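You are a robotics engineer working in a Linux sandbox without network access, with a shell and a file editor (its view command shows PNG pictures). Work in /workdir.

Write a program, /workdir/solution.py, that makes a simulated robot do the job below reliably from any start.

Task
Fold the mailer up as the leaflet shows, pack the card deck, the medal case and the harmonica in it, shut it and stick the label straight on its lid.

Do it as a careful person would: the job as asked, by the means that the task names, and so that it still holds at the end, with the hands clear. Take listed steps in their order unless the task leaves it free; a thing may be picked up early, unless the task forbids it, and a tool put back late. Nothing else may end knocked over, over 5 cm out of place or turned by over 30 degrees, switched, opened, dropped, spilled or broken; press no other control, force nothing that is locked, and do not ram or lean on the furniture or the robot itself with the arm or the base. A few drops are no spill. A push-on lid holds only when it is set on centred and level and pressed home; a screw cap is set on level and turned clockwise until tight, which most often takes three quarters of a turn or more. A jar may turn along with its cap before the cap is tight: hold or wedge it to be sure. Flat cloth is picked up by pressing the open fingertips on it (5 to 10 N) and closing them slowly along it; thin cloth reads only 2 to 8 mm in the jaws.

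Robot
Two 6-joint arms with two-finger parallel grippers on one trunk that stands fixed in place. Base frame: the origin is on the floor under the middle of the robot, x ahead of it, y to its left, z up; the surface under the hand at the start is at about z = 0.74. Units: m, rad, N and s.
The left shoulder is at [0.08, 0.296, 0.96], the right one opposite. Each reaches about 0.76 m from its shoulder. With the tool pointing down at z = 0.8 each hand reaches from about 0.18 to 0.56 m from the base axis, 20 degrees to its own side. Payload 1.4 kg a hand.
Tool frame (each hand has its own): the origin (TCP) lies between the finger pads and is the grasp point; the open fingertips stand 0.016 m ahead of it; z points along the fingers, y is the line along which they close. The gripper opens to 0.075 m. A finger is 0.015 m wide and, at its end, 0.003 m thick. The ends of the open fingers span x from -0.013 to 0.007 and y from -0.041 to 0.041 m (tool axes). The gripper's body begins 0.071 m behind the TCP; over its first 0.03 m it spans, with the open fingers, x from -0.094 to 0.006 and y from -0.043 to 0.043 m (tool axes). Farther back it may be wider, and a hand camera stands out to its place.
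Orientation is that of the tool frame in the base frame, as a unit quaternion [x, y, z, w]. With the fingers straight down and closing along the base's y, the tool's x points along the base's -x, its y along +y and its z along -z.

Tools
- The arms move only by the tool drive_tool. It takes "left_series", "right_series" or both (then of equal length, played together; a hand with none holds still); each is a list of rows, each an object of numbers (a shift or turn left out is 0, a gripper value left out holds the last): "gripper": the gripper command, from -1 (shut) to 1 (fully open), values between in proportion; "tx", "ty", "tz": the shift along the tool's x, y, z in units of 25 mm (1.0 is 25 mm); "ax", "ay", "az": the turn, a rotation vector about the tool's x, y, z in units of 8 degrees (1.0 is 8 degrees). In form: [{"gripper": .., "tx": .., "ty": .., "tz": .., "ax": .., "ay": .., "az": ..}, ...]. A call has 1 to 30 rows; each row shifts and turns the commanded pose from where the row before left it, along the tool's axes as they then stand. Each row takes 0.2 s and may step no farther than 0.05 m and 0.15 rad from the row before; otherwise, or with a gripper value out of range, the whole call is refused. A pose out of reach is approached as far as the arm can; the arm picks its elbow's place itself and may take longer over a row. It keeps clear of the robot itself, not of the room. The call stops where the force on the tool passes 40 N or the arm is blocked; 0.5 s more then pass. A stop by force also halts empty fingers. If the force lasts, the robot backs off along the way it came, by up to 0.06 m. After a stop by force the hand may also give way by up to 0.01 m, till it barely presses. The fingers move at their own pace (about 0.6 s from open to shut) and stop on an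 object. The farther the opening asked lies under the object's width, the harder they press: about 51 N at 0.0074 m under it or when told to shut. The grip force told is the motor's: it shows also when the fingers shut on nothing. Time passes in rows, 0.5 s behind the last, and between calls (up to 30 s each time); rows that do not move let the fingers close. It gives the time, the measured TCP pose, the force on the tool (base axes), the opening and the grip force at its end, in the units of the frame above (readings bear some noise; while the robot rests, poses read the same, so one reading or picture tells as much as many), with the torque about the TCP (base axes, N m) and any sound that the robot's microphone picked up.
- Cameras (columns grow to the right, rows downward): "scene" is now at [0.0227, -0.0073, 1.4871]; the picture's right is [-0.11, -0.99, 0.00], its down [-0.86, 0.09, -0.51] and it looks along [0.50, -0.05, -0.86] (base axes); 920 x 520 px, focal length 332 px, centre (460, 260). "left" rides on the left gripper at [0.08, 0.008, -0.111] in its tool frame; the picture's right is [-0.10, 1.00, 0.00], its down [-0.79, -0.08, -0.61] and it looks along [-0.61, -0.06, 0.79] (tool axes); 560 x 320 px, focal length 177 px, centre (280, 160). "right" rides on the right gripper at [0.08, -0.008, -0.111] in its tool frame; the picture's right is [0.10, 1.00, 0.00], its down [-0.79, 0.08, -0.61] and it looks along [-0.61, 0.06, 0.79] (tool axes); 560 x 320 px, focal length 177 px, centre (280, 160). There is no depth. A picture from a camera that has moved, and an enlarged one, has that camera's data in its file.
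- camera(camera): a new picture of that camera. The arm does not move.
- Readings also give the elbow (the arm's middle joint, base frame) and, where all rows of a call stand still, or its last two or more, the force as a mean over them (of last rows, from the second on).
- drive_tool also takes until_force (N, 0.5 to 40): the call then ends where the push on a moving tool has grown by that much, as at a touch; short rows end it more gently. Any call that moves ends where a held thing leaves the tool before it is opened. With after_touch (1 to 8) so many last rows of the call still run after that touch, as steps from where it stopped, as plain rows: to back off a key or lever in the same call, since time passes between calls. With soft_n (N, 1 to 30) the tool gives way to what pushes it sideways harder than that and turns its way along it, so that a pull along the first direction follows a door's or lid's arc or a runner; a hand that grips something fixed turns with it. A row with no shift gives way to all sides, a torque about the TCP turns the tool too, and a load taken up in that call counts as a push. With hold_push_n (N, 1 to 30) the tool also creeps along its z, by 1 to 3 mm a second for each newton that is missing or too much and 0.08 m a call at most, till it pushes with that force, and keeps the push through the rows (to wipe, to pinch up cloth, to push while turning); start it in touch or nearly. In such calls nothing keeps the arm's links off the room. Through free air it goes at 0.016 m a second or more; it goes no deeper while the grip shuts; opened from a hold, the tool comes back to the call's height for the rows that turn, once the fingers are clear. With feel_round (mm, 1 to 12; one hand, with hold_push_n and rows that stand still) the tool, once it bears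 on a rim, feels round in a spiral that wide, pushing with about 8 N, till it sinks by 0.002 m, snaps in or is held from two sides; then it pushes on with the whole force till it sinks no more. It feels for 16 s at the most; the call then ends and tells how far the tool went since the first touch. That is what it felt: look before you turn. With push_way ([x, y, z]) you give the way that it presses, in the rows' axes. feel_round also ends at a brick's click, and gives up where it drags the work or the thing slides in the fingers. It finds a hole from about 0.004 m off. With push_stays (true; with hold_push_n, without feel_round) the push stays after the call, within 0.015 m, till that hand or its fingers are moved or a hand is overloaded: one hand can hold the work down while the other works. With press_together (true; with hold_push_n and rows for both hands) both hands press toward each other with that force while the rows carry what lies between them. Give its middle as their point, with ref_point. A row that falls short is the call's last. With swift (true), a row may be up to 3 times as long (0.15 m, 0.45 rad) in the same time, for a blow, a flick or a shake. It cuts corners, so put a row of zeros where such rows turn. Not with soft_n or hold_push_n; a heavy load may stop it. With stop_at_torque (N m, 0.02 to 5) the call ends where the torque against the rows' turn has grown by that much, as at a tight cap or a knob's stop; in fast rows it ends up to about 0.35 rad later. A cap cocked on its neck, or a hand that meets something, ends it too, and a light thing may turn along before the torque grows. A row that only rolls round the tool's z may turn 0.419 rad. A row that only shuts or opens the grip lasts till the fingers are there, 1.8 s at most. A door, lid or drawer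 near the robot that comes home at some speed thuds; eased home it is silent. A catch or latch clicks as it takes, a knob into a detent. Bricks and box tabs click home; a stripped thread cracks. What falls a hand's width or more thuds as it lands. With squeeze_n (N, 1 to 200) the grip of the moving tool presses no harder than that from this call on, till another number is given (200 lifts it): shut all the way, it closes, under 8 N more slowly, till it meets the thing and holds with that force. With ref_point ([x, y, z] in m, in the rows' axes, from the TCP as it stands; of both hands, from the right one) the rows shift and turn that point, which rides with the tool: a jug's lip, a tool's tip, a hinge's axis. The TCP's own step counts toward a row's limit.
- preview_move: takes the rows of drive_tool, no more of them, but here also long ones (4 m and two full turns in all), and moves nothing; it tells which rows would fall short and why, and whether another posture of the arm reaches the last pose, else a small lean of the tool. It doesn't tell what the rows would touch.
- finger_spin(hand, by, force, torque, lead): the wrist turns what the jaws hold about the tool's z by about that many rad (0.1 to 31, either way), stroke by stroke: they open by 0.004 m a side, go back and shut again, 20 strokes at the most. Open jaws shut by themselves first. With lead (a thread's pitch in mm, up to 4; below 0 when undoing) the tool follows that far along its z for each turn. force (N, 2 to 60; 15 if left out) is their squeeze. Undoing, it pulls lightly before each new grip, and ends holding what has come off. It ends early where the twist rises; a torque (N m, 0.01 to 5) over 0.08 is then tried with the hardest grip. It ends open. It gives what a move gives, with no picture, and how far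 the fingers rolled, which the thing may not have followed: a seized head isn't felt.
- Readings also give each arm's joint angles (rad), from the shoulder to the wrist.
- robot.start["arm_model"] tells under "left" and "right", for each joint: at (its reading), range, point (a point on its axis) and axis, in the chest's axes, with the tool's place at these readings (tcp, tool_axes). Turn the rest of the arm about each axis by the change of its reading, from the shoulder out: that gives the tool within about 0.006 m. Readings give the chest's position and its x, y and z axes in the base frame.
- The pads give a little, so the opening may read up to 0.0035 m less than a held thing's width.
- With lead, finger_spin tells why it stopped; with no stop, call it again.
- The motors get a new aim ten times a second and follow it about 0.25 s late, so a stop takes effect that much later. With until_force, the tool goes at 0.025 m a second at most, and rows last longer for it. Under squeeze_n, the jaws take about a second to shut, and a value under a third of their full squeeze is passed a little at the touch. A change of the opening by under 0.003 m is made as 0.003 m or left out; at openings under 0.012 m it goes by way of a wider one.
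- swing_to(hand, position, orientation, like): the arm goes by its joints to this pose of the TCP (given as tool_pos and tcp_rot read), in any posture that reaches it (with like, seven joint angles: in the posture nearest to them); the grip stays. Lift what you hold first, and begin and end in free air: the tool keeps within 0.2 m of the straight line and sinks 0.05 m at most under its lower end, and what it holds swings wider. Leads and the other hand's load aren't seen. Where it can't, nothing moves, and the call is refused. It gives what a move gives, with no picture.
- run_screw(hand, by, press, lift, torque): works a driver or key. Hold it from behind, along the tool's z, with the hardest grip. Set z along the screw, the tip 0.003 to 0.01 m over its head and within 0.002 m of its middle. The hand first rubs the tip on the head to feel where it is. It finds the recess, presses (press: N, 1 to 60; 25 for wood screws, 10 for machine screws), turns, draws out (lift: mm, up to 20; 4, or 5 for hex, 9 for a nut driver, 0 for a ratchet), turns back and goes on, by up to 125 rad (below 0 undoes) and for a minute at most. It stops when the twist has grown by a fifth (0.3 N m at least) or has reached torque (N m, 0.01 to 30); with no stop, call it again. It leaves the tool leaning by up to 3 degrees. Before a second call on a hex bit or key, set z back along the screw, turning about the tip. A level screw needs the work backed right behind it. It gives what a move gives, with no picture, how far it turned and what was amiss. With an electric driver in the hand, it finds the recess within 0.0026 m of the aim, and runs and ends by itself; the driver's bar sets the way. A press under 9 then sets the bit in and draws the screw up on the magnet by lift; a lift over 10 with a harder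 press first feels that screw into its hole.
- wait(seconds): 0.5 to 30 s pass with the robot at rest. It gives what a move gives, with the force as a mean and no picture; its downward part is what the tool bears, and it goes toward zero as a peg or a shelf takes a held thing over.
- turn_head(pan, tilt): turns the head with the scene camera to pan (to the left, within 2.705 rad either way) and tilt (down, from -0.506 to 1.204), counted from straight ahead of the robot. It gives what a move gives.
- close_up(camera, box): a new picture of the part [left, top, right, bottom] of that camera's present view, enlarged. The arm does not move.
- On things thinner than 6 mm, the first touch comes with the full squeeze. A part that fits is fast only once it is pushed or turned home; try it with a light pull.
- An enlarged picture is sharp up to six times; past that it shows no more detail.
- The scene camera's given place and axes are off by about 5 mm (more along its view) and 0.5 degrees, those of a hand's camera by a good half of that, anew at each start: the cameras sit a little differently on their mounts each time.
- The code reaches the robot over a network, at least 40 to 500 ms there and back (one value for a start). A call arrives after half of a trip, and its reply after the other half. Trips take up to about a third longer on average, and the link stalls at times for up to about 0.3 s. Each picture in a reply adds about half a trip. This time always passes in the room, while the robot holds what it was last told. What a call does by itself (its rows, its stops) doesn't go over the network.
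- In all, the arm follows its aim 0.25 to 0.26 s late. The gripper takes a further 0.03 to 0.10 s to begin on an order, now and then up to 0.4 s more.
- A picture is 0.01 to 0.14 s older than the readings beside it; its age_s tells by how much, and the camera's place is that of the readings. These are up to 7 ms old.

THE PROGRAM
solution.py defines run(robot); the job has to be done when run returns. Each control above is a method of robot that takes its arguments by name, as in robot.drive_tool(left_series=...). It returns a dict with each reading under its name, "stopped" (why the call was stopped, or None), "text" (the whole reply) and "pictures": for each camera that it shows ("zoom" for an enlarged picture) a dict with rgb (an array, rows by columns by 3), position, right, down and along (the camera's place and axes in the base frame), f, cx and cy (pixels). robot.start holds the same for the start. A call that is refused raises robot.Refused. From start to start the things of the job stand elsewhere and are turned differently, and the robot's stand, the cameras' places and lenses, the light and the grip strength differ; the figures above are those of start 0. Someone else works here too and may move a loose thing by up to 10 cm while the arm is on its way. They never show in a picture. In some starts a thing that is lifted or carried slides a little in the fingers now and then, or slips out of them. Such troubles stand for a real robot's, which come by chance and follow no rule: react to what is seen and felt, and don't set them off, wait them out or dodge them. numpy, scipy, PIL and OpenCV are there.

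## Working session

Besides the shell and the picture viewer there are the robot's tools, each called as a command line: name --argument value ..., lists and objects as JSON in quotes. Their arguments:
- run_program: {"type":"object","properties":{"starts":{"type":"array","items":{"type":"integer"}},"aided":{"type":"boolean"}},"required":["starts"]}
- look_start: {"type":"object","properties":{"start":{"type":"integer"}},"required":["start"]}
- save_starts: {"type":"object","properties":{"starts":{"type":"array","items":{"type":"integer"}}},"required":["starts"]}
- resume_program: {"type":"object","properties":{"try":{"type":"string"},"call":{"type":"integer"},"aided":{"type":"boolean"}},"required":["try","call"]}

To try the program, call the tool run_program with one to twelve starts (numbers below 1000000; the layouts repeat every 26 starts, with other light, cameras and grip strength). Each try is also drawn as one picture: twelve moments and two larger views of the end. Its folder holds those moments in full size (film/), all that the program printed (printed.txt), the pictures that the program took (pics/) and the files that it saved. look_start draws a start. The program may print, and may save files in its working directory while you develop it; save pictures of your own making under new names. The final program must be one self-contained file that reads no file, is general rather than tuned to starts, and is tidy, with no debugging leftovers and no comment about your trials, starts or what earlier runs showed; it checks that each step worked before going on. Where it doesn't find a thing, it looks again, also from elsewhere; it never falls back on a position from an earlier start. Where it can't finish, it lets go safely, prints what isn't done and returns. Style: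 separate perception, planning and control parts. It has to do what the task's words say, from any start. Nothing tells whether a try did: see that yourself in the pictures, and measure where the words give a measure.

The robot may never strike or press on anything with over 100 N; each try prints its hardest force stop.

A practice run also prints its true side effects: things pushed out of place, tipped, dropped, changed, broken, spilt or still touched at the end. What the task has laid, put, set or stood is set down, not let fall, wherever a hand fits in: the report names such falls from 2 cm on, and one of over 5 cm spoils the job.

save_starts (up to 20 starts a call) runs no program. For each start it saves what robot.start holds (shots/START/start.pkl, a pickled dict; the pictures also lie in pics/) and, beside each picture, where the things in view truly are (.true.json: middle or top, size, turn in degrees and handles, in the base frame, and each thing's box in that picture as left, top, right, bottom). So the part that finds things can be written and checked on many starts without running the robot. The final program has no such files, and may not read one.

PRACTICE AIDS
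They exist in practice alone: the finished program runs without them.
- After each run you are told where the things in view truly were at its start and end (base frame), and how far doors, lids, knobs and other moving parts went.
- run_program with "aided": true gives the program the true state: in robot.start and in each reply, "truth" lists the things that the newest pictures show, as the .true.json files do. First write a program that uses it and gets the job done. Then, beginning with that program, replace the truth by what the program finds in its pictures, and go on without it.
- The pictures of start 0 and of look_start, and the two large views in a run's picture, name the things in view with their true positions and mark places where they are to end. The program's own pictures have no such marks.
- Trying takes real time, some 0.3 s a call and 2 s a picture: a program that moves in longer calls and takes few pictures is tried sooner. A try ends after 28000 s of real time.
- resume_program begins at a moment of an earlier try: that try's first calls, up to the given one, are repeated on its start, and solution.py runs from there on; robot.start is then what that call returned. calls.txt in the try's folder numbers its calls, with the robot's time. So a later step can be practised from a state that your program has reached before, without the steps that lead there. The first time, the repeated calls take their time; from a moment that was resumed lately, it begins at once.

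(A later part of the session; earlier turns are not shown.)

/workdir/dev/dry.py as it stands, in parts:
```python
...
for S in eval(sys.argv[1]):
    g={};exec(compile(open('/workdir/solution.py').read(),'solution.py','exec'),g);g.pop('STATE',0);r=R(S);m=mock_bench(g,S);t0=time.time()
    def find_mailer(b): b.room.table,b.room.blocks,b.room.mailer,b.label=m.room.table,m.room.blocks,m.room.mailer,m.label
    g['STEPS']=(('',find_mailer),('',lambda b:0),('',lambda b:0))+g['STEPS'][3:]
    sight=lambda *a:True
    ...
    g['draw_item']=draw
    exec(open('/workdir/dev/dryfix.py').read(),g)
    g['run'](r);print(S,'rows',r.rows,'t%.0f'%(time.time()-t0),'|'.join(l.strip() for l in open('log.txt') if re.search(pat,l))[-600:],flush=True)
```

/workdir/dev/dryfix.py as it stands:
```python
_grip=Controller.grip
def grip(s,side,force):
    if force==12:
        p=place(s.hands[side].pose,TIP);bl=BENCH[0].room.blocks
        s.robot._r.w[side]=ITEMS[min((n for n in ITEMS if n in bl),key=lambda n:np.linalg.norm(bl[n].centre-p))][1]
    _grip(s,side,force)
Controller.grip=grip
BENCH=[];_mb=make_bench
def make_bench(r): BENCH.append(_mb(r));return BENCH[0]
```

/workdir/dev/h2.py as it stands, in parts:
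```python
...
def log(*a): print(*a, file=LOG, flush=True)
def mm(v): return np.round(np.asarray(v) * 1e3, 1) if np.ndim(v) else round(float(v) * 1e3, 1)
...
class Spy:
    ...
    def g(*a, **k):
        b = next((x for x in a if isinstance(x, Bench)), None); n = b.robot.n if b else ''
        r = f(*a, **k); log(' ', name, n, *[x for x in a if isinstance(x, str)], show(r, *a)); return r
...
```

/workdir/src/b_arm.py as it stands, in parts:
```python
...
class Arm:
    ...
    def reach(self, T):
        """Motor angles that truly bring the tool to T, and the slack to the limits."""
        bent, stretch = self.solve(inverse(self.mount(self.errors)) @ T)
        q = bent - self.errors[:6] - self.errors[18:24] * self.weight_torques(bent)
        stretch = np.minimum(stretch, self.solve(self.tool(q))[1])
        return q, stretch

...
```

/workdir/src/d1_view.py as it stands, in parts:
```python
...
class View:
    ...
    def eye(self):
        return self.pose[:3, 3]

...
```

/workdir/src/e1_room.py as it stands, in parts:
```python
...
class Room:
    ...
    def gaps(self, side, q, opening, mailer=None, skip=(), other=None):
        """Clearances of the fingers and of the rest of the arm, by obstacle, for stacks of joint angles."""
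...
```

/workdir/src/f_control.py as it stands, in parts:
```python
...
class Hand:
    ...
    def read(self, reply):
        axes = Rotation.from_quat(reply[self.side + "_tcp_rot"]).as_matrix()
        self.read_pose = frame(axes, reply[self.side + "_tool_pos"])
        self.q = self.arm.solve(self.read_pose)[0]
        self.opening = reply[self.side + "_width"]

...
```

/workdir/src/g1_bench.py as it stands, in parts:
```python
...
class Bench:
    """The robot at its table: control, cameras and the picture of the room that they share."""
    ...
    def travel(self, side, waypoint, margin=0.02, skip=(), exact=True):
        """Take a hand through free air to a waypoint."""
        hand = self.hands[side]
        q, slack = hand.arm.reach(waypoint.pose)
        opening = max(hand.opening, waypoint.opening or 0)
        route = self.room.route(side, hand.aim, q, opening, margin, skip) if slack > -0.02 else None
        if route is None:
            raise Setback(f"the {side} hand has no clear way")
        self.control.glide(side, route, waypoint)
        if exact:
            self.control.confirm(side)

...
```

```bash
cd /workdir && cat src/g2_survey.py src/g3_items.py src/g6_label.py; cat dev/mock.py dev/mk exp/t2.py exp/all.py
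```

```text
# ======================================================================
# The job: finding things and calibrating
# ======================================================================

LOOKOUTS = ((0.22, 0.41, 1.01), (0.33, 0.17, 1.0), (0.4, 0.42, 0.96), (0.23, 0.24, 1.0))
FLAT = [0.3] * len(CREASES)


def look_out(bench, lookout):
    for side in SIDES:
        bench.park(side, lookout)
    return bench.eyes.overview()


def measure_blank(bench, rough):
    view = bench.eyes.close_up(place(rough.pose, OUTLINE), 0.03)
    bench.room.mailer, _, wrong = fit_mailer([view], rough, np.r_[0.01, 0.01, 2.4, FLAT])
    return view, wrong


def find_mailer(bench):
    """Find the table and the flat blank on it, and set the head's camera right by the blank."""
    bench.control.take(bench.robot.turn_head(pan=0, tilt=1.05))
    for lookout in LOOKOUTS:
        view = look_out(bench, lookout)
        bench.room.table, depth = find_table(view)
        rough, score = find_blank(view)
        depth = max(depth, place(rough.pose, OUTLINE)[:, 0].max() + 0.02)
        right, left = np.percentile(bench.room.table.corners[:, 1], [0, 100])
        bench.room.blocks.update({"leaflet": Block((depth + 0.1, 0, TABLE_Z), 0, (0.2, 2, 0.5)),
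                                  "left end": Block((0.5, max(left, 0.5) + 0.12, TABLE_Z), 0, (2, 0.2, 2)),
                                  "right end": Block((0.5, min(right, -0.5) - 0.15, TABLE_Z), 0, (2, 0.2, 0.2))})
        if score > 0.45:
            view, wrong = measure_blank(bench, rough)
            if locate_camera(view, bench.mailer, np.repeat([0.006, 0.009], 3)) is not None:
                bench.eyes.scene_correction = view.pose @ inverse(view.stated)
                return
    raise Setback("the mailer is not to be seen")


def calibrate(bench, side):
    """Learn an arm's errors from what its camera sees of the flat blank."""
    hand, eyes, blank = bench.hands[side], bench.eyes, bench.mailer
    sightings = []
    for q in plan_sightings(bench.room, side, eyes.mounts[side], 9):
        pose = hand.arm.true_tool(q)
        bench.travel(side, Waypoint(pose[:3, :3], place(pose, TIP), opening=WIDE_OPEN), 0.05, exact=False)
        view = eyes.from_hand(side)
        information = locate_camera(view, blank, np.repeat([0.015, 0.05] if len(sightings) < 3 else [0.01, 0.025], 3))
        if information is not None:
            sightings.append((hand.q, view.pose, information))
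            hand.arm.errors, misfits = fit_arm(hand.arm, eyes.mounts[side], sightings)
    bench.park(side, LOOKOUTS[0])
    measure_blank(bench, find_blank(eyes.overview())[0])
    moved = np.abs(bench.mailer.pose - blank.pose)
    if moved[:2, 3].max() > 0.002 or moved[0, :2].max() > 0.01:
        raise Setback("the mailer has moved")
    if len(sightings) < 6 or np.median(misfits) > 2.5:
        raise Setback(f"the {side} hand's camera does not agree with its arm")


def sight_thing(bench, name, view, middle, half):
    """Note where an item or the label lies, if the view shows it well enough."""
    room = bench.room
    if name == "label":
        label, score = find_feeder(view, middle, half)
        if score > 0.5:
            bench.label, room.blocks["feeder"] = label, feeder_under(label)
        return score > 0.5
    others = [block for other, block in room.blocks.items() if other != name and other in (*ITEMS, "feeder")]
    item, score = find_item(view, name, middle, half, hidden_by(view, room.mailer, others))
    if score > 0.55:
        known = room.blocks.get(name, item)
        room.blocks[name] = Block(item.centre, known.yaw + wrap(item.yaw - known.yaw, 180), item.size)
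    return score > 0.55


def find_things(bench, names):
    """Look for things all over the table, with the arms here and there, till each one has been seen."""
    missing = list(names)
    for lookout in LOOKOUTS:
        view = look_out(bench, lookout)
        for name in list(missing):
            if sight_thing(bench, name, view, (0.47, 0), (0.33, 0.68)):
                middle = bench.label[:3, 3] if name == "label" else bench.room.blocks[name].centre
                if sight_thing(bench, name, bench.eyes.close_up(middle, 0.11), middle, (0.03, 0.03)):
                    missing.remove(name)
        if not missing:
            return
    raise Setback("not to be seen: " + ", ".join(missing))


# ======================================================================
# The job: moving the items and laying the blank ready
# ======================================================================

def holding(pose, opening):
    return Waypoint(pose[:3, :3], place(pose, PAD), PAD, opening)


def draw_item(bench, name):
    """Drag an item that cannot be grasped to where it can, with a fingertip on its top."""
    item = bench.room.blocks[name]
    side = "left" if item.centre[1] > 0 else "right"
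    places, costs = parking_places(bench.room, name, Ground(place(bench.mailer.pose, spots_on(bench.mailer.lying(), 0.01))))
    radii = np.linalg.norm(places[:, :2, 3] - bench.hands[side].arm.base[:2], axis=1)
    shifts = places[:, :3, 3] - item.centre
    shift = shifts[np.argmin(costs + 0.2 * np.abs(radii - 0.36) + 0.5 * np.abs(np.linalg.norm(shifts, axis=1) - 0.1))]
    spot = place(item.pose, [0.015 * np.sign(shift @ item.pose[:3, 0]), 0, item.size[2] / 2])
    touches = [Touch(spot + shift * share, -EZ, -4 * EZ + 2 * unit(shift) * (share > 0), bench.mailer) for share in np.linspace(0, 1, 6)]
    del bench.room.blocks[name]
    path, _ = plan_pokes(bench.room, side, touches, 3)
    bench.room.blocks[name] = item
    if path is None:
        raise Setback(f"the {name} is out of reach")
    bench.press(side, path[0])
    bench.control.move(side, *path, pace=0.01)
    bench.release(side)
    find_things(bench, [name])


def pick_up(bench, name, places, costs, lift, skip):
    """Take an item, in a way that suits one of some places for it; gives the hand, the grasp and the place."""
    room, control = bench.room, bench.control
    for _ in range(6):
        side, grasp, goal, margin = plan_transfer(room, name, places, costs, lift, skip)
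        if margin < 0.001:
            draw_item(bench, name)
            continue
        item, hand = room.blocks[name], bench.hands[side]
        bench.park(OTHER[side])
        bench.travel(side, holding(item.pose @ grasp, WIDE_OPEN).but(0.04 * EZ))
        if not sight_thing(bench, name, bench.eyes.from_hand(side), item.centre, (0.11, 0.11)):
            find_things(bench, [name])
            continue
        seen = room.blocks[name]
        if np.linalg.norm(seen.centre - item.centre) > 0.015 or abs(seen.yaw - item.yaw) > 12:
            continue
        down = holding(seen.pose @ grasp, WIDE_OPEN)
        control.move(side, down.but(0.025 * EZ), down)
        control.grip(side, 12)
        if abs(hand.opening - item.size[1]) < 0.007:
            return side, grasp, goal
        bench.let_go(side, opening=WIDE_OPEN)
    raise Setback(f"the {name} cannot be picked up")


def move_item(bench, name, places, costs, lift=0.035, skip=()):
    """Carry an item to the best of some places and set it down there."""
    side, grasp, goal = pick_up(bench, name, places, costs, lift, skip)
    hand, control, item = bench.hands[side], bench.control, bench.room.blocks.pop(name)
    bench.carried = name
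    x, y = item.size[:2] / 2 - 0.01
    hand.arm.load = capsule_spheres([(5, *place(inverse(grasp), [[-x, v, 0], [x, v, 0]]), 0.012) for v in (-y, y)])
    down = holding(goal @ grasp, 0)
    control.move(side, hand.goal.but(0.03 * EZ))
    bench.travel(side, down.but(lift * EZ), 0.012)
    control.move(side, down.but(0.01 * EZ), pace=0.012)
    control.move(side, down, down.but(force=-2 * EZ), pace=0.005)
    if abs(hand.opening - item.size[1]) > 0.007:
        raise Setback(f"the {name} has slipped")
    hand.arm.load, control.settings, loose = NO_LOAD, {"squeeze_n": 200}, down.but(opening=item.size[1] + 0.012)
    control.move(side, *[loose.but(force=-EZ)] * 3, loose.but(lift * EZ), pace=0.012)
    bench.room.blocks[name], bench.carried = Block(goal[:3, 3], yaw_of(goal), item.size), None
    return side


def clear_ground(bench):
    """Choose where the mailer is to be folded, and move the items that lie in its way."""
    room = bench.room
    find_things(bench, ["label", *ITEMS])
    bench.stations, covered = plan_stations(room)
    swept = [place(stage.pose, spots_on(PANELS, 0.01)) for stage in plan_slide(room, bench.mailer, bench.stations["walls"])]
    ground = Ground(np.concatenate([covered, *swept]))
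    for name in ITEMS:
        if ground.gap(room.blocks[name].pose, room.blocks[name].size) < 0.02:
            move_item(bench, name, *parking_places(room, name, ground), skip=bench.mailer.lying())


def drag_along(bench, tracks, force=8):
    """Press two fingertips on the card and lead them along their tracks."""
    paths = {}
    for side, track in tracks.items():
        pulls = 0.55 * force * unit(np.diff(track, axis=0, prepend=track[:1]))
        paths[side] = [Waypoint(poking(bench.hands[side].arm, spot), spot, TIP, 0, pull - force * EZ)
                       for spot, pull in zip(track, pulls)]
    for side in SIDES:
        bench.park(side)
    for side, path in paths.items():
        bench.travel(side, path[0].slack(0.025 * EZ))
    bench.control.follow(**{side: [path[0].slack(), path[0]] for side, path in paths.items()})
    bench.control.follow(0.012, **paths)
    bench.control.follow(**{side: [path[-1].but(force=-force * EZ), path[-1].slack(), path[-1].slack(0.04 * EZ)]
                            for side, path in paths.items()})


def lay_blank(bench):
    """Drag the flat blank to where its long walls are folded."""
    goal = bench.stations["walls"]
    for _ in range(9):
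        measure_blank(bench, find_blank(look_out(bench, LOOKOUTS[0]))[0])
        if is_near(bench.mailer, goal):
            return
        tracks = plan_drag(bench.room, plan_slide(bench.room, bench.mailer, goal))
        if tracks is None:
            break
        drag_along(bench, tracks)
    raise Setback("the blank cannot be dragged into place")


# ======================================================================
# The job: the label
# ======================================================================

def shift_shut_box(bench, goal):
    """Slide the shut box between a fingertip of each hand."""
    stages, paths = stages_to(bench.mailer, goal), {}
    for side, sign in SIGN.items():
        touches = [Touch(box.point(sign * 0.1, 0, 0.04), box.way(-sign, 0, 0), 5 * box.way(-sign, 0, 0), box) for box in stages]
        paths[side], _ = plan_pokes(bench.room, side, touches, 3)
        if paths[side] is None:
            raise Setback("the box cannot be shifted")
    for side, path in paths.items():
        bench.travel(side, path[0].slack(-0.004 * path[0].force + 0.01 * EZ))
    bench.control.follow(**{side: [path[0].slack(-0.001 * path[0].force), *path, path[-1].slack(),
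                                   path[-1].slack(-0.004 * path[-1].force + 0.02 * EZ)] for side, path in paths.items()})
    bench.room.mailer = stages[-1]
    bench.stand_back()
    bench.look(slid=0.008)


def take_label(bench, grip, bend):
    for _ in range(4):
        label = bench.label
        bench.travel("right", label_taking(label, grip, bend)[0][0].but(0.015 * EZ), 0.012)
        if not sight_thing(bench, "label", bench.eyes.from_hand("right"), label[:3, 3], (0.03, 0.03)):
            find_things(bench, ["label"])
        elif np.abs(bench.label - label)[:2, 3].max() < 0.012:
            closing, peeling = label_taking(bench.label, grip, bend)
            bench.control.move("right", *closing, pace=0.006)
            bench.control.move("right", *peeling)
            return
    raise Setback("the label is not to be seen from the hand")


def label_on_lid(bench):
    """The label's frame in that of its place on the lid, or None if it is not seen there."""
    goal = bench.mailer.pose @ LABEL_ON_LID
    view = bench.eyes.close_up(goal[:3, 3], 0.1)
    label, score = find_label(view, goal, (0.04, 0.04), np.arange(-30, 31, 3), view.card | view.table)
    return inverse(goal) @ label if score > 0.6 else None


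def stick_label(bench):
    """The label clings to the fingers, so the left hand pins it to the lid before they let go."""
    if label_on_lid(bench) is not None:
        return
    grip, taking_bend, laying_bend, box = plan_label(bench.room, bench.label)
    if box is not bench.mailer:
        shift_shut_box(bench, box)
    laying, leaving = label_laying(bench.mailer, grip, laying_bend)
    pin, _ = plan_pokes(bench.room, "left", label_dabs(bench.mailer, [(-0.01, 0.028)], 6), 2,
                        postures_on(bench.hands["right"], laying, 2))
    if pin is None:
        raise Setback("the label cannot be pinned")
    take_label(bench, grip, taking_bend)
    bench.travel("right", laying[0].but(0.02 * EZ))
    bench.control.move("right", *laying, pace=0.005)
    bench.press("left", pin[1])
    bench.control.move("right", *leaving, pace=0.005)
    bench.release("left")
    bench.stand_back()
    if label_on_lid(bench) is None:
        raise Setback("the label is not on the lid")


def press_label(bench):
    """Press the whole label down, from its far end to its near one."""
    label = label_on_lid(bench)
    if label is None:
        raise Setback("the label is not on the lid")
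    grid = [(x * (-1) ** k, y, 0) for k, y in enumerate(np.linspace(0.036, -0.036, 5)) for x in (-0.024, 0, 0.024)]
    path, _ = plan_pokes(bench.room, "right", label_dabs(bench.mailer, place(label, grid)[:, :2]), 2)
    if path is None:
        raise Setback("the label is out of reach")
    bench.travel("right", path[0].but(0.015 * EZ))
    bench.control.move("right", *[w for k, w in enumerate(path) for _ in range(1 + (k % 3 == 1))], pace=0.012)
    bench.release("right")
    bench.stand_back()
import u,numpy as np
def mock_bench(g,S):
    st=u.start(S);T=u.truth(S)
    class R: start=st
    b=g['Bench'](R);r=b.room;Block=g['Block'];Z=.74
    r.table,depth=g['find_table'](b.eyes.scene);t=T['mailer'];r.mailer=g['Mailer'](*t['centre'][:2],t['yaw'])
    c=r.table.corners;r.table=g['Panel']([(x,y) for x,y in ((c[:,0].min(),c[:,1].min()),(1,c[:,1].min()),(1,c[:,1].max()),(c[:,0].min(),c[:,1].max()))])
    right,left=np.percentile(r.table.corners[:,1],[0,100])
    r.blocks.update({"leaflet": Block((max(depth,.74) + 0.1, 0, Z), 0, (0.2, 2, 0.5)),"left end": Block((0.5, max(left, 0.5) + 0.12, Z), 0, (2, 0.2, 2)),"right end": Block((0.5, min(right, -0.5) - 0.15, Z), 0, (2, 0.2, 0.2))})
    t=T['label'];b.label=g['level'](*t['centre'][:2],t['yaw'],.815);r.blocks['feeder']=g['feeder_under'](b.label)
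    for n,s in g['ITEMS'].items(): r.blocks[n]=Block((*T[n]['centre'][:2],Z+.0085),T[n]['yaw'],s)
    return b
#!/usr/bin/env python3
# usage: dev/mk exp [run:checkpoint[:start]] -> solution.py
import sys,glob,base64,os,pickle
os.chdir('/workdir');a=sys.argv[1:]
src=''.join(open(f).read() for f in sorted(glob.glob('src/*.py'))+['dev/h2.py'])
if len(a)>1:
    r,c=a[1].split(':');f=glob.glob('runs/%03d_start%s/cp_%s.pkl'%(int(r.split('_')[0]),(r+'_*').split('_')[1],c))[0];b=open(f,'rb').read()
    src+='\nSTATE=%r\n'%base64.b64encode(b).decode();print('resume',os.path.dirname(f),'call',pickle.loads(b)['n'])
for e in a[0].split('+'): src+='\n'+open(f'exp/{e}.py').read()
open('solution.py','w').write(src);compile(src,'solution.py','exec')
_fwo = fold_wall_over
def fold_wall_over(b, wall, spots): checkpoint(b, '5_' + wall[:4]); _fwo(b, wall, spots)
_fe = fold_ear
_rs = roll_side
def roll_side(b, side): checkpoint(b, '%d_roll' % (6 + (side == 'right'))); _rs(b, side)
def run(robot): VERBOSE[0] = 1; go(robot)
def run(robot): go(robot)
```

```bash
cd /workdir && python3 - <<'E'
s=open('dev/dry.py').read()
s=s.replace("g['STEPS']=(('',find_mailer),('',lambda b:0),('',lambda b:0))+g['STEPS'][3:]","g['STEPS']=(('',find_mailer,None),('',lambda b:0,None),('',lambda b:0,None))+g['STEPS'][3:]")
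open('dev/dry.py','w').write(s)
open('dev/dryfix.py','a').write('''
_pinch=Bench.pinch
def pinch(s,opening=.03,**grips):
    with suppress(Setback) if 0 else __import__('contextlib').nullcontext():
        try: _pinch(s,opening,**grips)
        except Setback as e:
            if 'jaws' not in str(e): raise
Bench.pinch=pinch
_lk=Bench.look
def lk(s,expected=None,hands=(),slid=.004):
    e=dict(expected or {})
    for k,(a,sp) in e.items():
        if 'ear' in k and a==80: e[k]=(85,sp)
        if k=='back wall' and a==10: e[k]=(12,sp)
        if k=='lid' and a==80: e[k]=(90,sp)
        if a==85 and sp==15: e[k]=(90,sp)
    return _lk(s,e,hands,slid)
Bench.look=lk
_n=[0]
def label_on_lid(b):
    _n[0]+=1
    return None if _n[0]==1 else np.eye(4)
''')
E
dev/mk all && time python3 dev/dry.py "[12]" && cat $(ls -dt /tmp/dry*/ | head -1)log.txt | cut -c1-200 | tail -70
```

```text
GAVE UP 7 the right hand has no clear way
12 rows 1947 t42 
== 1 
== 2 
CHECKPOINT 3 0 pics 0 t 0 cpu 2
== 3 make room for the mailer
  plan_stations  (0.41 0.00 -41.00) (0.40 0.04 -90.00) (0.39 0.00 -90.00) (0.41 0.00 -90.00)
  plan_transfer  harmonica right m20 to (0.30 -0.30)
  move_item 2 harmonica 
CHECKPOINT 4 13 pics 0 t 0 cpu 8
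== 4 lay the blank ready
  plan_drag  15/15 span 0.42 to (0.41 0.00 -41.00)
CHECKPOINT 5 27 pics 0 t 0 cpu 9
== 5 fold the long walls
  plan_hold  right F18 o0 m25
  LOOK 38 0.413 0.002 -41.0  w0.00 BW=12 LID=2
  plan_hold  right F16 o0 m25
  LOOK 51 0.413 0.002 -41.0  w0.00 FW=18 BW=12
  plan_hold  right F18 o0 m25
  LOOK 60 0.413 0.002 -41.0  w0.00 BW=25
  plan_hold  left F19 o60 m-2
  plan_hold  left F19 o0 m25
  LOOK 70 0.413 0.002 -41.0  w0.00 FW=80
  plan_hold  right F19 o60 m17
  LOOK 82 0.413 0.002 -41.0  w0.00 BW=80 LID=5
CHECKPOINT 6 83 pics 0 t 0 cpu 14
== 6 fold the left side
  SETBACK 87 the jaws have missed the card < fold_side hold_box_at pinch pinch
  LOOK 89 0.400 0.036 -90.0  w0.00 FW=88
  plan_pokes  left m11
  LOOK 95 0.400 0.036 -90.0  w0.00 BW=80 LBE=85
  plan_pokes  left m11
  LOOK 100 0.400 0.036 -90.0  w0.00 BW=80 LFE=85
  SETBACK 103 the jaws have missed the card < fold_side straighten_back_wall pinch pinch
  LOOK 107 0.400 0.036 -90.0  w0.00 BW=85 LBE=85
  straighten_back_wall 100 left 
  LOOK 113 0.400 0.036 -90.0  w0.00 LOW=8 LWT=3 LIW=3
  LOOK 120 0.400 0.036 -90.0  w0.00 LOW=45 LWT=45 LIW=15
  LOOK 128 0.400 0.036 -90.0  w0.00 LOW=90 LWT=90 LIW=90
CHECKPOINT 7 133 pics 0 t 0 cpu 17
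== 7 fold the right side
  SETBACK 137 the jaws have missed the card < fold_side hold_box_at pinch pinch
  LOOK 139 0.390 0.000 -90.0  w0.00 FW=88
  plan_pokes  right m9
  LOOK 144 0.390 0.000 -90.0  w0.00 BW=85 RBE=85
  plan_pokes  right m8
  SETBACK 144 the right hand has no clear way < fold_side fold_ear travel
  LOOK 150 0.390 0.000 -90.0  w0.00 BW=85 RFE=0 RBE=85 ROW=0 RWT=0 RIW=0
  LOOK 150 0.390 0.000 -90.0  w0.00 BW=85 RFE=0 RBE=85 ROW=0 RWT=0 RIW=0
  SETBACK 154 the jaws have missed the card < fold_side hold_box_at pinch pinch
  LOOK 156 0.390 0.000 -90.0  w0.00 FW=88
  plan_pokes  right m8
  SETBACK 156 the right hand has no clear way < fold_side fold_ear travel
  LOOK 160 0.390 0.000 -90.0  w0.00 BW=85 RFE=0 RBE=85 ROW=0 RWT=0 RIW=0
  LOOK 160 0.390 0.000 -90.0  w0.00 BW=85 RFE=0 RBE=85 ROW=0 RWT=0 RIW=0
  SETBACK 164 the jaws have missed the card < fold_side hold_box_at pinch pinch
  LOOK 166 0.390 0.000 -90.0  w0.00 FW=88
  plan_pokes  right m8
  SETBACK 166 the right hand has no clear way < fold_side fold_ear travel
  LOOK 170 0.390 0.000 -90.0  w0.00 BW=85 RFE=0 RBE=85 ROW=0 RWT=0 RIW=0
  LOOK 170 0.390 0.000 -90.0  w0.00 BW=85 RFE=0 RBE=85 ROW=0 RWT=0 RIW=0
  SETBACK 174 the jaws have missed the card < fold_side hold_box_at pinch pinch
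  LOOK 176 0.390 0.000 -90.0  w0.00 FW=88
  plan_pokes  right m8
  SETBACK 176 the right hand has no clear way < fold_side fold_ear travel
  LOOK 180 0.390 0.000 -90.0  w0.00 BW=85 RFE=0 RBE=85 ROW=0 RWT=0 RIW=0
  LOOK 180 0.390 0.000 -90.0  w0.00 BW=85 RFE=0 RBE=85 ROW=0 RWT=0 RIW=0
  SETBACK 184 the jaws have missed the card < fold_side hold_box_at pinch pinch
  LOOK 186 0.390 0.000 -90.0  w0.00 FW=88
  plan_pokes  right m8
  SETBACK 186 the right hand has no clear way < fold_side fold_ear travel
GAVE UP 7 the right hand has no clear way
real	0m43.628s
user	0m42.794s
sys	0m0.897s
```

```bash
cd /workdir && cat > exp/dbg.py <<'E'
_tr = Bench.travel
def tr(s, side, w, margin=.02, skip=(), exact=True):
    try: _tr(s, side, w, margin, skip, exact)
    except Setback:
        h = s.hands[side]; q, slack = h.arm.reach(w.pose); op = max(h.opening, w.opening or 0)
        log('   NOWAY slack %.2f' % slack, np.round(h.aim, 2), np.round(q, 2), op)
        for x in (h.aim, q): log('     ', {k: (mm(a), mm(b)) for k, (a, b) in s.room.gaps(side, x, op).items() if min(a, b) < .03})
        raise
Bench.travel = tr
E
dev/mk dbg+all && time python3 dev/dry.py "[12]" && cat $(ls -dt /tmp/dry*/ | head -1)log.txt | cut -c1-200 | grep -A2 NOWAY | head -8
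```

```text
GAVE UP 7 the right hand has no clear way
12 rows 1947 t41 
   NOWAY slack 0.27 [-0.06  0.7   1.79  0.52  2.32 -0.2 ] [-0.1   0.6   2.78 -0.95  2.31 -0.59] 0
      {'feeder': (39.6, 22.7), 'mailer': (28.2, 32.7)}
      {'table': (13.4, 35.1), 'platform': (108.7, 15.4), 'mailer': (4.5, 45.6)}
--
   NOWAY slack 0.27 [ 0.16 -0.3   2.24  1.03  1.57 -0.  ] [-0.1   0.6   2.78 -0.95  2.31 -0.59] 0.015
      {}
      {'table': (7.5, 35.1), 'platform': (106.6, 15.4), 'mailer': (0.6, 45.6)}
--
real	0m41.552s
user	0m40.963s
sys	0m0.791s
```

```bash
cd /workdir && python3 - <<'E'
s=open('src/g1_bench.py').read()
old='''        route = self.room.route(side, hand.aim, q, opening, margin, skip) if slack > -0.02 else None
        if route is None:
'''
new='''        routes = (self.room.route(side, hand.aim, q, opening, gap, skip) for gap in (margin, margin / 2, 0.002))
        route = next(filter(None, routes), None) if slack > -0.02 else None
        if route is None:
'''
assert old in s
open('src/g1_bench.py','w').write(s.replace(old,new))
E
dev/mk dbg+all && time python3 dev/dry.py "[12]" && cat $(ls -dt /tmp/dry*/ | head -1)log.txt | cut -c1-200 | tail -50 | grep -v jaws
```

```text
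DONE 11
12 rows 3173 t33 
  LOOK 89 0.400 0.036 -90.0  w0.00 FW=88
  plan_pokes  left m11
  LOOK 95 0.400 0.036 -90.0  w0.00 BW=80 LBE=85
  plan_pokes  left m11
  LOOK 100 0.400 0.036 -90.0  w0.00 BW=80 LFE=85
  LOOK 107 0.400 0.036 -90.0  w0.00 BW=85 LBE=85
  straighten_back_wall 100 left 
  LOOK 113 0.400 0.036 -90.0  w0.00 LOW=8 LWT=3 LIW=3
  LOOK 120 0.400 0.036 -90.0  w0.00 LOW=45 LWT=45 LIW=15
  LOOK 128 0.400 0.036 -90.0  w0.00 LOW=90 LWT=90 LIW=90
CHECKPOINT 7 133 pics 0 t 0 cpu 17
== 7 fold the right side
  LOOK 139 0.390 0.000 -90.0  w0.00 FW=88
  plan_pokes  right m9
  LOOK 144 0.390 0.000 -90.0  w0.00 BW=85 RBE=85
  plan_pokes  right m8
  LOOK 149 0.390 0.000 -90.0  w0.00 BW=85 RFE=85
  LOOK 155 0.390 0.000 -90.0  w0.00 ROW=8 RWT=3 RIW=3
  LOOK 162 0.390 0.000 -90.0  w0.00 ROW=45 RWT=45 RIW=15
  LOOK 170 0.390 0.000 -90.0  w0.00 ROW=90 RWT=90 RIW=90
CHECKPOINT 8 175 pics 0 t 0 cpu 28
== 8 pack the items
  LOOK 181 0.410 0.000 -90.0  w0.00 FW=88
  plan_transfer  card deck left m10 to (0.41 0.00)
  move_item 182 card deck 
  plan_transfer  medal case left m19 to (0.41 0.00)
  move_item 193 medal case 
  plan_transfer  harmonica right m15 to (0.41 0.00)
  move_item 204 harmonica 
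  LOOK 216 0.410 0.000 -90.0  w0.00 LID=5
CHECKPOINT 9 216 pics 0 t 0 cpu 32
== 9 shut the lid
  LOOK 227 0.410 0.000 -90.0  w0.00 LID=5 LLW=52 RLW=52
  LOOK 239 0.410 0.000 -90.0  w0.00 LID=-8 TF=65
  LOOK 249 0.410 0.000 -90.0  w0.00 LID=30 TF=66 LLW=85 RLW=85
  LOOK 263 0.410 0.000 -90.0  w0.00 LID=90 TF=80
CHECKPOINT 10 263 pics 0 t 0 cpu 33
== 10 stick the label on
  plan_label  (-30, -1) 36 36 (0.41 0.00 -90.00)
  plan_pokes  left m8
CHECKPOINT 11 278 pics 0 t 0 cpu 34
== 11 press the label down
  plan_pokes  right m31
CHECKPOINT 12 287 pics 0 t 0 cpu 34
real	0m34.291s
user	0m33.577s
sys	0m0.918s
```

```bash
cd /workdir && sed -i "s#open('/workdir/solution.py').read()#SRC#; s#^pat=#SRC=open('/workdir/solution.py').read()\npat=#" dev/dry.py && (OMP_NUM_THREADS=1 nohup python3 dev/dry.py "range(0,26)" "GAVE|FAILED|File|Error|NOWAY" > /tmp/dryA.txt 2>&1 &) ; sleep 3; dev/mk dbg+t2
```

```text
(no output)
```

run_program --starts '[12,3,2,5]' --aided true

```text
start 12: the program ran to its end; ended at 607 s after 242 calls; force stops 0; side effects: none; picture: runs/072_start12/film.png
truly, at the start (base frame, m): mailer middle [0.41, 0.033, 0.741], turned -87.0 degrees; card deck middle [0.47, 0.441, 0.748], turned -139.0 degrees; mailer inside top [0.414, 0.033, 0.743], turned -87.0 degrees; medal case middle [0.597, 0.334, 0.748], turned -174.0 degrees; harmonica middle [0.296, -0.266, 0.748], turned -151.0 degrees; label middle [0.524, -0.319, 0.815], turned -88.0 degrees; mailer left front ear middle [0.31, 0.15, 0.741], turned to -0.0 degrees (shut 90.0, open 0.0); mailer left wall top middle [0.402, 0.208, 0.741], turned to 0.0 degrees (shut 90.0, open 0.0); mailer left inner wall middle [0.4, 0.247, 0.741], turned to 0.0 degrees (shut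 90.0, open 0.0); mailer left outer wall middle [0.403, 0.168, 0.741], turned to -0.0 degrees (shut 90.0, open 0.0); mailer right front ear middle [0.321, -0.093, 0.741], turned to -0.0 degrees (shut 90.0, open 0.0); mailer front wall middle [0.315, 0.029, 0.741], turned to -0.0 degrees (shut 90.0, open 0.0); mailer left back ear middle [0.498, 0.159, 0.741], turned to 0.0 degrees (shut 90.0, open 0.0); mailer right outer wall middle [0.416, -0.102, 0.741], turned to -0.0 degrees (shut 90.0, open 0.0); mailer right wall top middle [0.418, -0.142, 0.741], turned to 0.0 degrees (shut 90.0, open 0.0); mailer back wall middle [0.505, 0.037, 0.741], turned to -0.0 degrees (shut 90.0, open 0.0)
truly, at the end (base frame, m): mailer middle [0.495, -0.002, 0.741], turned -9.0 degrees; card deck middle [0.47, 0.441, 0.748], turned -139.0 degrees; mailer inside top [0.496, 0.002, 0.743], turned -9.0 degrees; medal case middle [0.542, 0.348, 0.748], turned -178.0 degrees; harmonica middle [0.294, -0.297, 0.748], turned 180.0 degrees; label middle [0.524, -0.319, 0.815], turned -88.0 degrees; mailer left lid wing middle [0.402, 0.135, 0.82], turned to 0.1 degrees (shut 90.0, open 0.0); mailer left back ear middle [0.39, 0.109, 0.753], turned to 1.0 degrees (shut 90.0, open 0.0); mailer left front ear middle [0.365, -0.045, 0.776], turned to -1.0 degrees (shut 90.0, open 0.0); mailer left inner wall middle [0.284, 0.033, 0.742], turned to 0.0 degrees (shut 90.0, open 0.0); mailer tuck flap middle [0.512, 0.101, 0.909], turned to 1.5 degrees (shut 90.0, open 0.0); label feeder middle [0.562, -0.318, 0.777], turned -88.0 degrees; mailer lid middle [0.514, 0.116, 0.821], turned to 81.6 degrees (shut 90.0, open 0.0); mailer left wall top middle [0.322, 0.027, 0.742], turned to 0.0 degrees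 (shut 90.0, open 0.0); mailer left outer wall middle [0.362, 0.02, 0.742], turned to 0.2 degrees (shut 90.0, open 0.0); mailer front wall middle [0.485, -0.065, 0.777], turned to 82.2 degrees (shut 90.0, open 0.0)
truly, parts that move: mailer left front ear turns from 90 (shut) to 0 (open) degrees: -0 at the start, -6.3 to -0 on the way, -1 at the end; mailer left wall top turns from 90 (shut) to 0 (open) degrees: 0 at the start, 0 to 0 on the way, 0 at the end; mailer left inner wall turns from 90 (shut) to 0 (open) degrees: 0 at the start, 0 to 0 on the way, 0 at the end; mailer left outer wall turns from 90 (shut) to 0 (open) degrees: -0 at the start, -0 to 0.7 on the way, 0.2 at the end; mailer right front ear turns from 90 (shut) to 0 (open) degrees: -0 at the start, -6.3 to 2.3 on the way, 1.4 at the end; mailer front wall turns from 90 (shut) to 0 (open) degrees: -0 at the start, -0 to 138.1 on the way, 82.2 at the end; mailer left back ear turns from 90 (shut) to 0 (open) degrees: 0 at the start, 0 to 1 on the way, 1 at the end; mailer right outer wall turns from 90 (shut) to 0 (open) degrees: -0 at the start, -0 to 0.6 on the way, 0.3 at the end
GAVE UP 6 the right hand has no clear way

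start 3: the program ran to its end; ended at 1005 s after 381 calls; force stops 1, the hardest at 43 N; side effects: none; picture: runs/072_start3/film.png
truly, at the start (base frame, m): mailer middle [0.328, -0.069, 0.741], turned -108.0 degrees; card deck middle [0.415, 0.39, 0.748], turned 166.0 degrees; mailer inside top [0.332, -0.071, 0.743], turned -108.0 degrees; medal case middle [0.487, 0.222, 0.748], turned -22.0 degrees; harmonica middle [0.244, -0.434, 0.748], turned 170.0 degrees; label middle [0.351, -0.479, 0.815], turned -103.0 degrees; mailer left front ear middle [0.277, 0.075, 0.741], turned to -0.0 degrees (shut 90.0, open 0.0); mailer right back ear middle [0.379, -0.214, 0.741], turned to 0.0 degrees (shut 90.0, open 0.0); mailer right wall top middle [0.273, -0.235, 0.741], turned to 0.0 degrees (shut 90.0, open 0.0); mailer right outer wall middle [0.286, -0.198, 0.741], turned to -0.0 degrees (shut 90.0, open 0.0); mailer right inner wall middle [0.261, -0.273, 0.741], turned to 0.0 degrees (shut 90.0, open 0.0); mailer front wall middle [0.238, -0.04, 0.741], turned to -0.0 degrees (shut 90.0, open 0.0); mailer left outer wall middle [0.371, 0.059, 0.741], turned to -0.0 degrees (shut 90.0, open 0.0); mailer left wall top middle [0.383, 0.097, 0.741], turned to 0.0 degrees (shut 90.0, open 0.0); mailer right lid wing middle [0.472, -0.238, 0.741], turned to 0.0 degrees (shut 90.0, open 0.0); mailer left inner wall middle [0.395, 0.134, 0.741], turned to 0.0 degrees (shut 90.0, open 0.0)
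truly, at the end (base frame, m): mailer middle [0.44, 0.037, 0.741], turned -87.0 degrees; card deck middle [0.415, 0.39, 0.748], turned 166.0 degrees; mailer inside top [0.444, 0.037, 0.743], turned -87.0 degrees; medal case middle [0.545, 0.346, 0.748], turned 6.0 degrees; harmonica middle [0.244, -0.434, 0.748], turned 170.0 degrees; label middle [0.351, -0.479, 0.815], turned -103.0 degrees; mailer left inner wall middle [0.432, 0.18, 0.818], turned to 30.7 degrees (shut 90.0, open 0.0); label feeder middle [0.388, -0.488, 0.777], turned -103.0 degrees; mailer left wall top middle [0.431, 0.197, 0.784], turned to 56.0 degrees (shut 90.0, open 0.0); mailer left front ear middle [0.386, 0.13, 0.784], turned to 88.2 degrees (shut 90.0, open 0.0); mailer left outer wall middle [0.433, 0.166, 0.761], turned to 31.8 degrees (shut 90.0, open 0.0); mailer right front ear middle [0.374, -0.089, 0.774], turned to -0.7 degrees (shut 90.0, open 0.0); mailer right inner wall middle [0.453, -0.177, 0.742], turned to 0.3 degrees (shut 90.0, open 0.0); mailer left back ear middle [0.478, 0.141, 0.782], turned to 74.0 degrees (shut 90.0, open 0.0); mailer left lid wing middle [0.529, 0.156, 0.867], turned to -1.4 degrees (shut 90.0, open 0.0); mailer right wall top middle [0.45, -0.138, 0.742], turned to 0.4 degrees (shut 90.0, open 0.0)
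truly, parts that move: mailer left front ear turns from 90 (shut) to 0 (open) degrees: -0 at the start, -8 to 148.4 on the way, 88.2 at the end; mailer right back ear turns from 90 (shut) to 0 (open) degrees: 0 at the start, -0.9 to 0 on the way, -0.8 at the end; mailer right wall top turns from 90 (shut) to 0 (open) degrees: 0 at the start, -0.2 to 0.4 on the way, 0.4 at the end; mailer right outer wall turns from 90 (shut) to 0 (open) degrees: -0 at the start, -0.2 to 1.2 on the way, 0 at the end; mailer right inner wall turns from 90 (shut) to 0 (open) degrees: 0 at the start, 0 to 0.3 on the way, 0.3 at the end; mailer front wall turns from 90 (shut) to 0 (open) degrees: -0 at the start, -0 to 138.9 on the way, 66.3 at the end; mailer left outer wall turns from 90 (shut) to 0 (open) degrees: -0 at the start, -0 to 90.4 on the way, 31.8 at the end; mailer left wall top turns from 90 (shut) to 0 (open) degrees: 0 at the start, -3 to 95.4 on the way, 56 at the end
GAVE UP 6 the jaws have missed the card

start 2: the program ran to its end; ended at 559 s after 226 calls; force stops 0; side effects: none; picture: runs/072_start2/film.png
truly, at the start (base frame, m): mailer middle [0.372, -0.077, 0.741], turned -68.0 degrees; card deck middle [0.372, 0.319, 0.748], turned 80.0 degrees; mailer inside top [0.376, -0.075, 0.743], turned -68.0 degrees; medal case middle [0.555, 0.195, 0.748], turned -4.0 degrees; harmonica middle [0.336, -0.371, 0.748], turned -158.0 degrees; label middle [0.564, -0.47, 0.815], turned -71.0 degrees; mailer left wall top middle [0.306, 0.085, 0.741], turned to 0.0 degrees (shut 90.0, open 0.0); mailer right front ear middle [0.331, -0.225, 0.741], turned to -0.0 degrees (shut 90.0, open 0.0); mailer left inner wall middle [0.291, 0.121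, 0.741], turned to 0.0 degrees (shut 90.0, open 0.0); mailer left outer wall middle [0.321, 0.048, 0.741], turned to -0.0 degrees (shut 90.0, open 0.0); mailer right outer wall middle [0.424, -0.202, 0.741], turned to -0.0 degrees (shut 90.0, open 0.0); mailer left back ear middle [0.413, 0.071, 0.741], turned to 0.0 degrees (shut 90.0, open 0.0); mailer front wall middle [0.284, -0.113, 0.741], turned to -0.0 degrees (shut 90.0, open 0.0); mailer right wall top middle [0.439, -0.238, 0.741], turned to 0.0 degrees (shut 90.0, open 0.0); mailer left front ear middle [0.239, 0.0, 0.741], turned to -0.0 degrees (shut 90.0, open 0.0); mailer right inner wall middle [0.454, -0.275, 0.741], turned to 0.0 degrees (shut 90.0, open 0.0)
truly, at the end (base frame, m): mailer middle [0.422, 0.003, 0.742], turned -31.0 degrees; card deck middle [0.366, 0.363, 0.748], turned -169.0 degrees; mailer inside top [0.424, 0.006, 0.743], turned -31.0 degrees; medal case middle [0.523, 0.347, 0.748], turned 6.0 degrees; harmonica middle [0.336, -0.371, 0.748], turned -158.0 degrees; label middle [0.564, -0.47, 0.815], turned -71.0 degrees; mailer left lid wing middle [0.368, 0.135, 0.869], turned to 1.4 degrees (shut 90.0, open 0.0); mailer left back ear middle [0.353, 0.123, 0.776], turned to -1.2 degrees (shut 90.0, open 0.0); mailer left inner wall middle [0.239, 0.114, 0.742], turned to -0.0 degrees (shut 90.0, open 0.0); mailer left wall top middle [0.272, 0.093, 0.742], turned to -0.0 degrees (shut 90.0, open 0.0); mailer left outer wall middle [0.306, 0.073, 0.742], turned to 0.0 degrees (shut 90.0, open 0.0); mailer tuck flap middle [0.476, 0.093, 0.957], turned to -0.4 degrees (shut 90.0, open 0.0); mailer lid middle [0.466, 0.076, 0.869], turned to -0.3 degrees (shut 90.0, open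 0.0); mailer front wall middle [0.388, -0.052, 0.777], turned to 81.3 degrees (shut 90.0, open 0.0); mailer left front ear middle [0.284, 0.01, 0.776], turned to -1.1 degrees (shut 90.0, open 0.0); mailer right front ear middle [0.492, -0.115, 0.776], turned to 0.7 degrees (shut 90.0, open 0.0)
truly, parts that move: mailer left wall top turns from 90 (shut) to 0 (open) degrees: 0 at the start, 0 to 0 on the way, -0 at the end; mailer right front ear turns from 90 (shut) to 0 (open) degrees: -0 at the start, -4.6 to 0.7 on the way, 0.7 at the end; mailer left inner wall turns from 90 (shut) to 0 (open) degrees: 0 at the start, 0 to 0 on the way, -0 at the end; mailer left outer wall turns from 90 (shut) to 0 (open) degrees: -0 at the start, -0 to 0.6 on the way, 0 at the end; mailer right outer wall turns from 90 (shut) to 0 (open) degrees: -0 at the start, -0 to 0.5 on the way, -0 at the end; mailer left back ear turns from 90 (shut) to 0 (open) degrees: 0 at the start, -4.1 to 0 on the way, -1.2 at the end; mailer front wall turns from 90 (shut) to 0 (open) degrees: -0 at the start, -0 to 137 on the way, 81.3 at the end; mailer right wall top turns from 90 (shut) to 0 (open) degrees: 0 at the start, -0.2 to 0.4 on the way, 0.3 at the end
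GAVE UP 6 the right hand has no clear way

start 5: the program ran to its end; ended at 900 s after 302 calls; force stops 0; side effects: none; picture: runs/072_start5/film.png
truly, at the start (base frame, m): mailer middle [0.394, -0.143, 0.741], turned -57.0 degrees; card deck middle [0.334, 0.297, 0.748], turned 21.0 degrees; mailer inside top [0.397, -0.141, 0.743], turned -57.0 degrees; medal case middle [0.5, 0.208, 0.748], turned -28.0 degrees; harmonica middle [0.305, -0.477, 0.748], turned 169.0 degrees; label middle [0.611, -0.356, 0.815], turned -108.0 degrees; mailer left inner wall middle [0.278, 0.037, 0.741], turned to 0.0 degrees (shut 90.0, open 0.0); mailer left wall top middle [0.3, 0.004, 0.741], turned to 0.0 degrees (shut 90.0, open 0.0); mailer front wall middle [0.313, -0.194, 0.741], turned to -0.0 degrees (shut 90.0, open 0.0); mailer left outer wall middle [0.321, -0.029, 0.741], turned to -0.0 degrees (shut 90.0, open 0.0); mailer right front ear middle [0.38, -0.296, 0.741], turned to -0.0 degrees (shut 90.0, open 0.0); mailer left back ear middle [0.408, 0.01, 0.741], turned to 0.0 degrees (shut 90.0, open 0.0); mailer left front ear middle [0.249, -0.092, 0.741], turned to -0.0 degrees (shut 90.0, open 0.0); mailer right outer wall middle [0.466, -0.257, 0.741], turned to -0.0 degrees (shut 90.0, open 0.0); mailer right wall top middle [0.488, -0.291, 0.741], turned to 0.0 degrees (shut 90.0, open 0.0); mailer left lid wing middle [0.492, 0.055, 0.741], turned to 0.0 degrees (shut 90.0, open 0.0)
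truly, at the end (base frame, m): mailer middle [0.539, 0.069, 0.741], turned -67.0 degrees; card deck middle [0.315, 0.338, 0.748], turned 9.0 degrees; mailer inside top [0.542, 0.071, 0.743], turned -67.0 degrees; medal case middle [0.489, 0.349, 0.748], turned 14.0 degrees; harmonica middle [0.305, -0.477, 0.748], turned 169.0 degrees; label middle [0.611, -0.356, 0.815], turned -108.0 degrees; mailer left inner wall middle [0.455, 0.266, 0.742], turned to -0.2 degrees (shut 90.0, open 0.0); mailer left front ear middle [0.412, 0.147, 0.763], turned to -1.5 degrees (shut 90.0, open 0.0); mailer left wall top middle [0.47, 0.23, 0.742], turned to -0.2 degrees (shut 90.0, open 0.0); mailer left lid wing middle [0.526, 0.185, 0.861], turned to 22.8 degrees (shut 90.0, open 0.0); mailer left outer wall middle [0.486, 0.193, 0.742], turned to 0.2 degrees (shut 90.0, open 0.0); mailer left back ear middle [0.55, 0.206, 0.776], turned to -1.3 degrees (shut 90.0, open 0.0); mailer front wall middle [0.459, 0.035, 0.765], turned to 39.7 degrees (shut 90.0, open 0.0); mailer right front ear middle [0.507, -0.076, 0.764], turned to 0.8 degrees (shut 90.0, open 0.0); mailer tuck flap middle [0.582, 0.088, 0.935], turned to -83.7 degrees (shut 90.0, open 0.0); mailer lid middle [0.578, 0.086, 0.866], turned to 32.1 degrees (shut 90.0, open 0.0)
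truly, parts that move: mailer left inner wall turns from 90 (shut) to 0 (open) degrees: 0 at the start, -0.3 to 0 on the way, -0.2 at the end; mailer left wall top turns from 90 (shut) to 0 (open) degrees: 0 at the start, -0.3 to 0 on the way, -0.2 at the end; mailer front wall turns from 90 (shut) to 0 (open) degrees: -0 at the start, -0 to 138.7 on the way, 39.7 at the end; mailer left outer wall turns from 90 (shut) to 0 (open) degrees: -0 at the start, -1.8 to 0.6 on the way, 0.2 at the end; mailer right front ear turns from 90 (shut) to 0 (open) degrees: -0 at the start, -7.4 to 3.5 on the way, 0.8 at the end; mailer left back ear turns from 90 (shut) to 0 (open) degrees: 0 at the start, -1.3 to 0 on the way, -1.3 at the end; mailer left front ear turns from 90 (shut) to 0 (open) degrees: -0 at the start, -7.4 to -0 on the way, -1.5 at the end; mailer right outer wall turns from 90 (shut) to 0 (open) degrees: -0 at the start, -0.2 to 5.2 on the way, 0 at the end
GAVE UP 6 the jaws have missed the card
```

```bash
cd /workdir; cat /tmp/dryA.txt | cut -c1-300; ls -d runs/* | tail -4
```

```text
DONE 11
0 rows 3478 t31 NOWAY slack -0.12 [-0.73  0.3   2.07  0.3   1.04 -0.77] [-0.33  0.34  2.28  0.16  2.14 -2.18] 0.036
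DONE 11
1 rows 3220 t35 
DONE 11
2 rows 3176 t35 
DONE 11
3 rows 4097 t47 
GAVE UP 8 the left hand has no clear way
4 rows 2507 t94 NOWAY slack 0.50 [-0.6  -0.28  1.86  1.38  1.57  0.  ] [-2.09  0.68  2.41  0.9   2.13  1.14] 0|NOWAY slack 0.50 [-0.6  -0.28  1.86  1.38  1.57  0.  ] [-2.09  0.68  2.41  0.9   2.13  1.14] 0|NOWAY slack 0.50 [-0.6  -0.28  1.86  1.38  1.57  0.  ] [-2.09  0.68  2.41  0.9   2.13  1.14] 0
GAVE UP 8 the left hand has no clear way
5 rows 2349 t84 NOWAY slack 0.53 [-0.6  -0.28  1.86  1.38  1.57 -0.  ] [-1.7   0.6   2.52  0.69  2.34  0.85] 0|NOWAY slack 0.53 [-0.6  -0.28  1.86  1.38  1.57 -0.  ] [-1.7   0.6   2.52  0.69  2.34  0.85] 0|NOWAY slack 0.53 [-0.6  -0.28  1.86  1.38  1.57 -0.  ] [-1.7   0.6   2.52  0.69  2.34  0.85] 0
DONE 11
6 rows 3261 t26 NOWAY slack -0.09 [-0.73  0.23  2.16  0.27  1.04 -0.77] [-0.3   0.29  2.35  0.16  2.15 -2.15] 0.036
DONE 11
7 rows 3308 t36 
DONE 11
8 rows 3503 t34 
DONE 11
9 rows 3407 t35 
DONE 11
10 rows 3537 t26 NOWAY slack -0.44 [-0.95  0.55  1.68  0.56  0.95 -1.01] [-0.64  0.43  2.17  0.03  2.01 -2.5 ] 0.036
DONE 11
11 rows 3372 t35 
DONE 11
12 rows 3173 t34 
GAVE UP 8 the left hand has no clear way
13 rows 2627 t97 NOWAY slack -0.07 [-0.7   0.26  2.12  0.26  1.06 -0.74] [-0.28  0.33  2.29  0.19  2.16 -2.13] 0.036|NOWAY slack 0.13 [-0.6  -0.28  1.86  1.38  1.57 -0.  ] [2.89 1.1  1.26 1.37 1.05 1.31] 0|NOWAY slack 0.13 [-0.6  -0.28  1.86  1.38  1.57 -0.  ] [2.89 1.1  1.26 1.37 1.05 1.31] 0|NOWAY
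DONE 11
14 rows 3380 t37 
DONE 11
15 rows 3355 t32 
DONE 11
16 rows 4155 t52 
DONE 11
17 rows 3176 t36 
DONE 11
18 rows 3498 t36 
DONE 11
19 rows 3333 t34 
GAVE UP 8 the left hand has no clear way
20 rows 2218 t85 NOWAY slack 0.41 [-0.6  -0.28  1.86  1.38  1.57  0.  ] [-2.17  0.89  2.22  1.09  2.28  1.43] 0|NOWAY slack 0.41 [-0.6  -0.28  1.86  1.38  1.57  0.  ] [-2.17  0.89  2.22  1.09  2.28  1.43] 0|NOWAY slack 0.41 [-0.6  -0.28  1.86  1.38  1.57  0.  ] [-2.17  0.89  2.22  1.09  2.28  1.43] 
DONE 11
21 rows 3225 t32 
DONE 11
22 rows 3161 t33 
GAVE UP 8 the left hand has no clear way
23 rows 2377 t91 NOWAY slack 0.33 [-0.6  -0.28  1.86  1.38  1.57  0.  ] [-2.26  0.93  1.98  0.95  2.62  0.79] 0|NOWAY slack 0.33 [-0.6  -0.28  1.86  1.38  1.57  0.  ] [-2.26  0.93  1.98  0.95  2.62  0.79] 0|NOWAY slack 0.33 [-0.6  -0.28  1.86  1.38  1.57  0.  ] [-2.26  0.93  1.98  0.95  2.62  0.79] 
DONE 11
24 rows 3326 t35 
DONE 11
25 rows 3225 t25 
runs/072_start12
runs/072_start2
runs/072_start3
runs/072_start5
```

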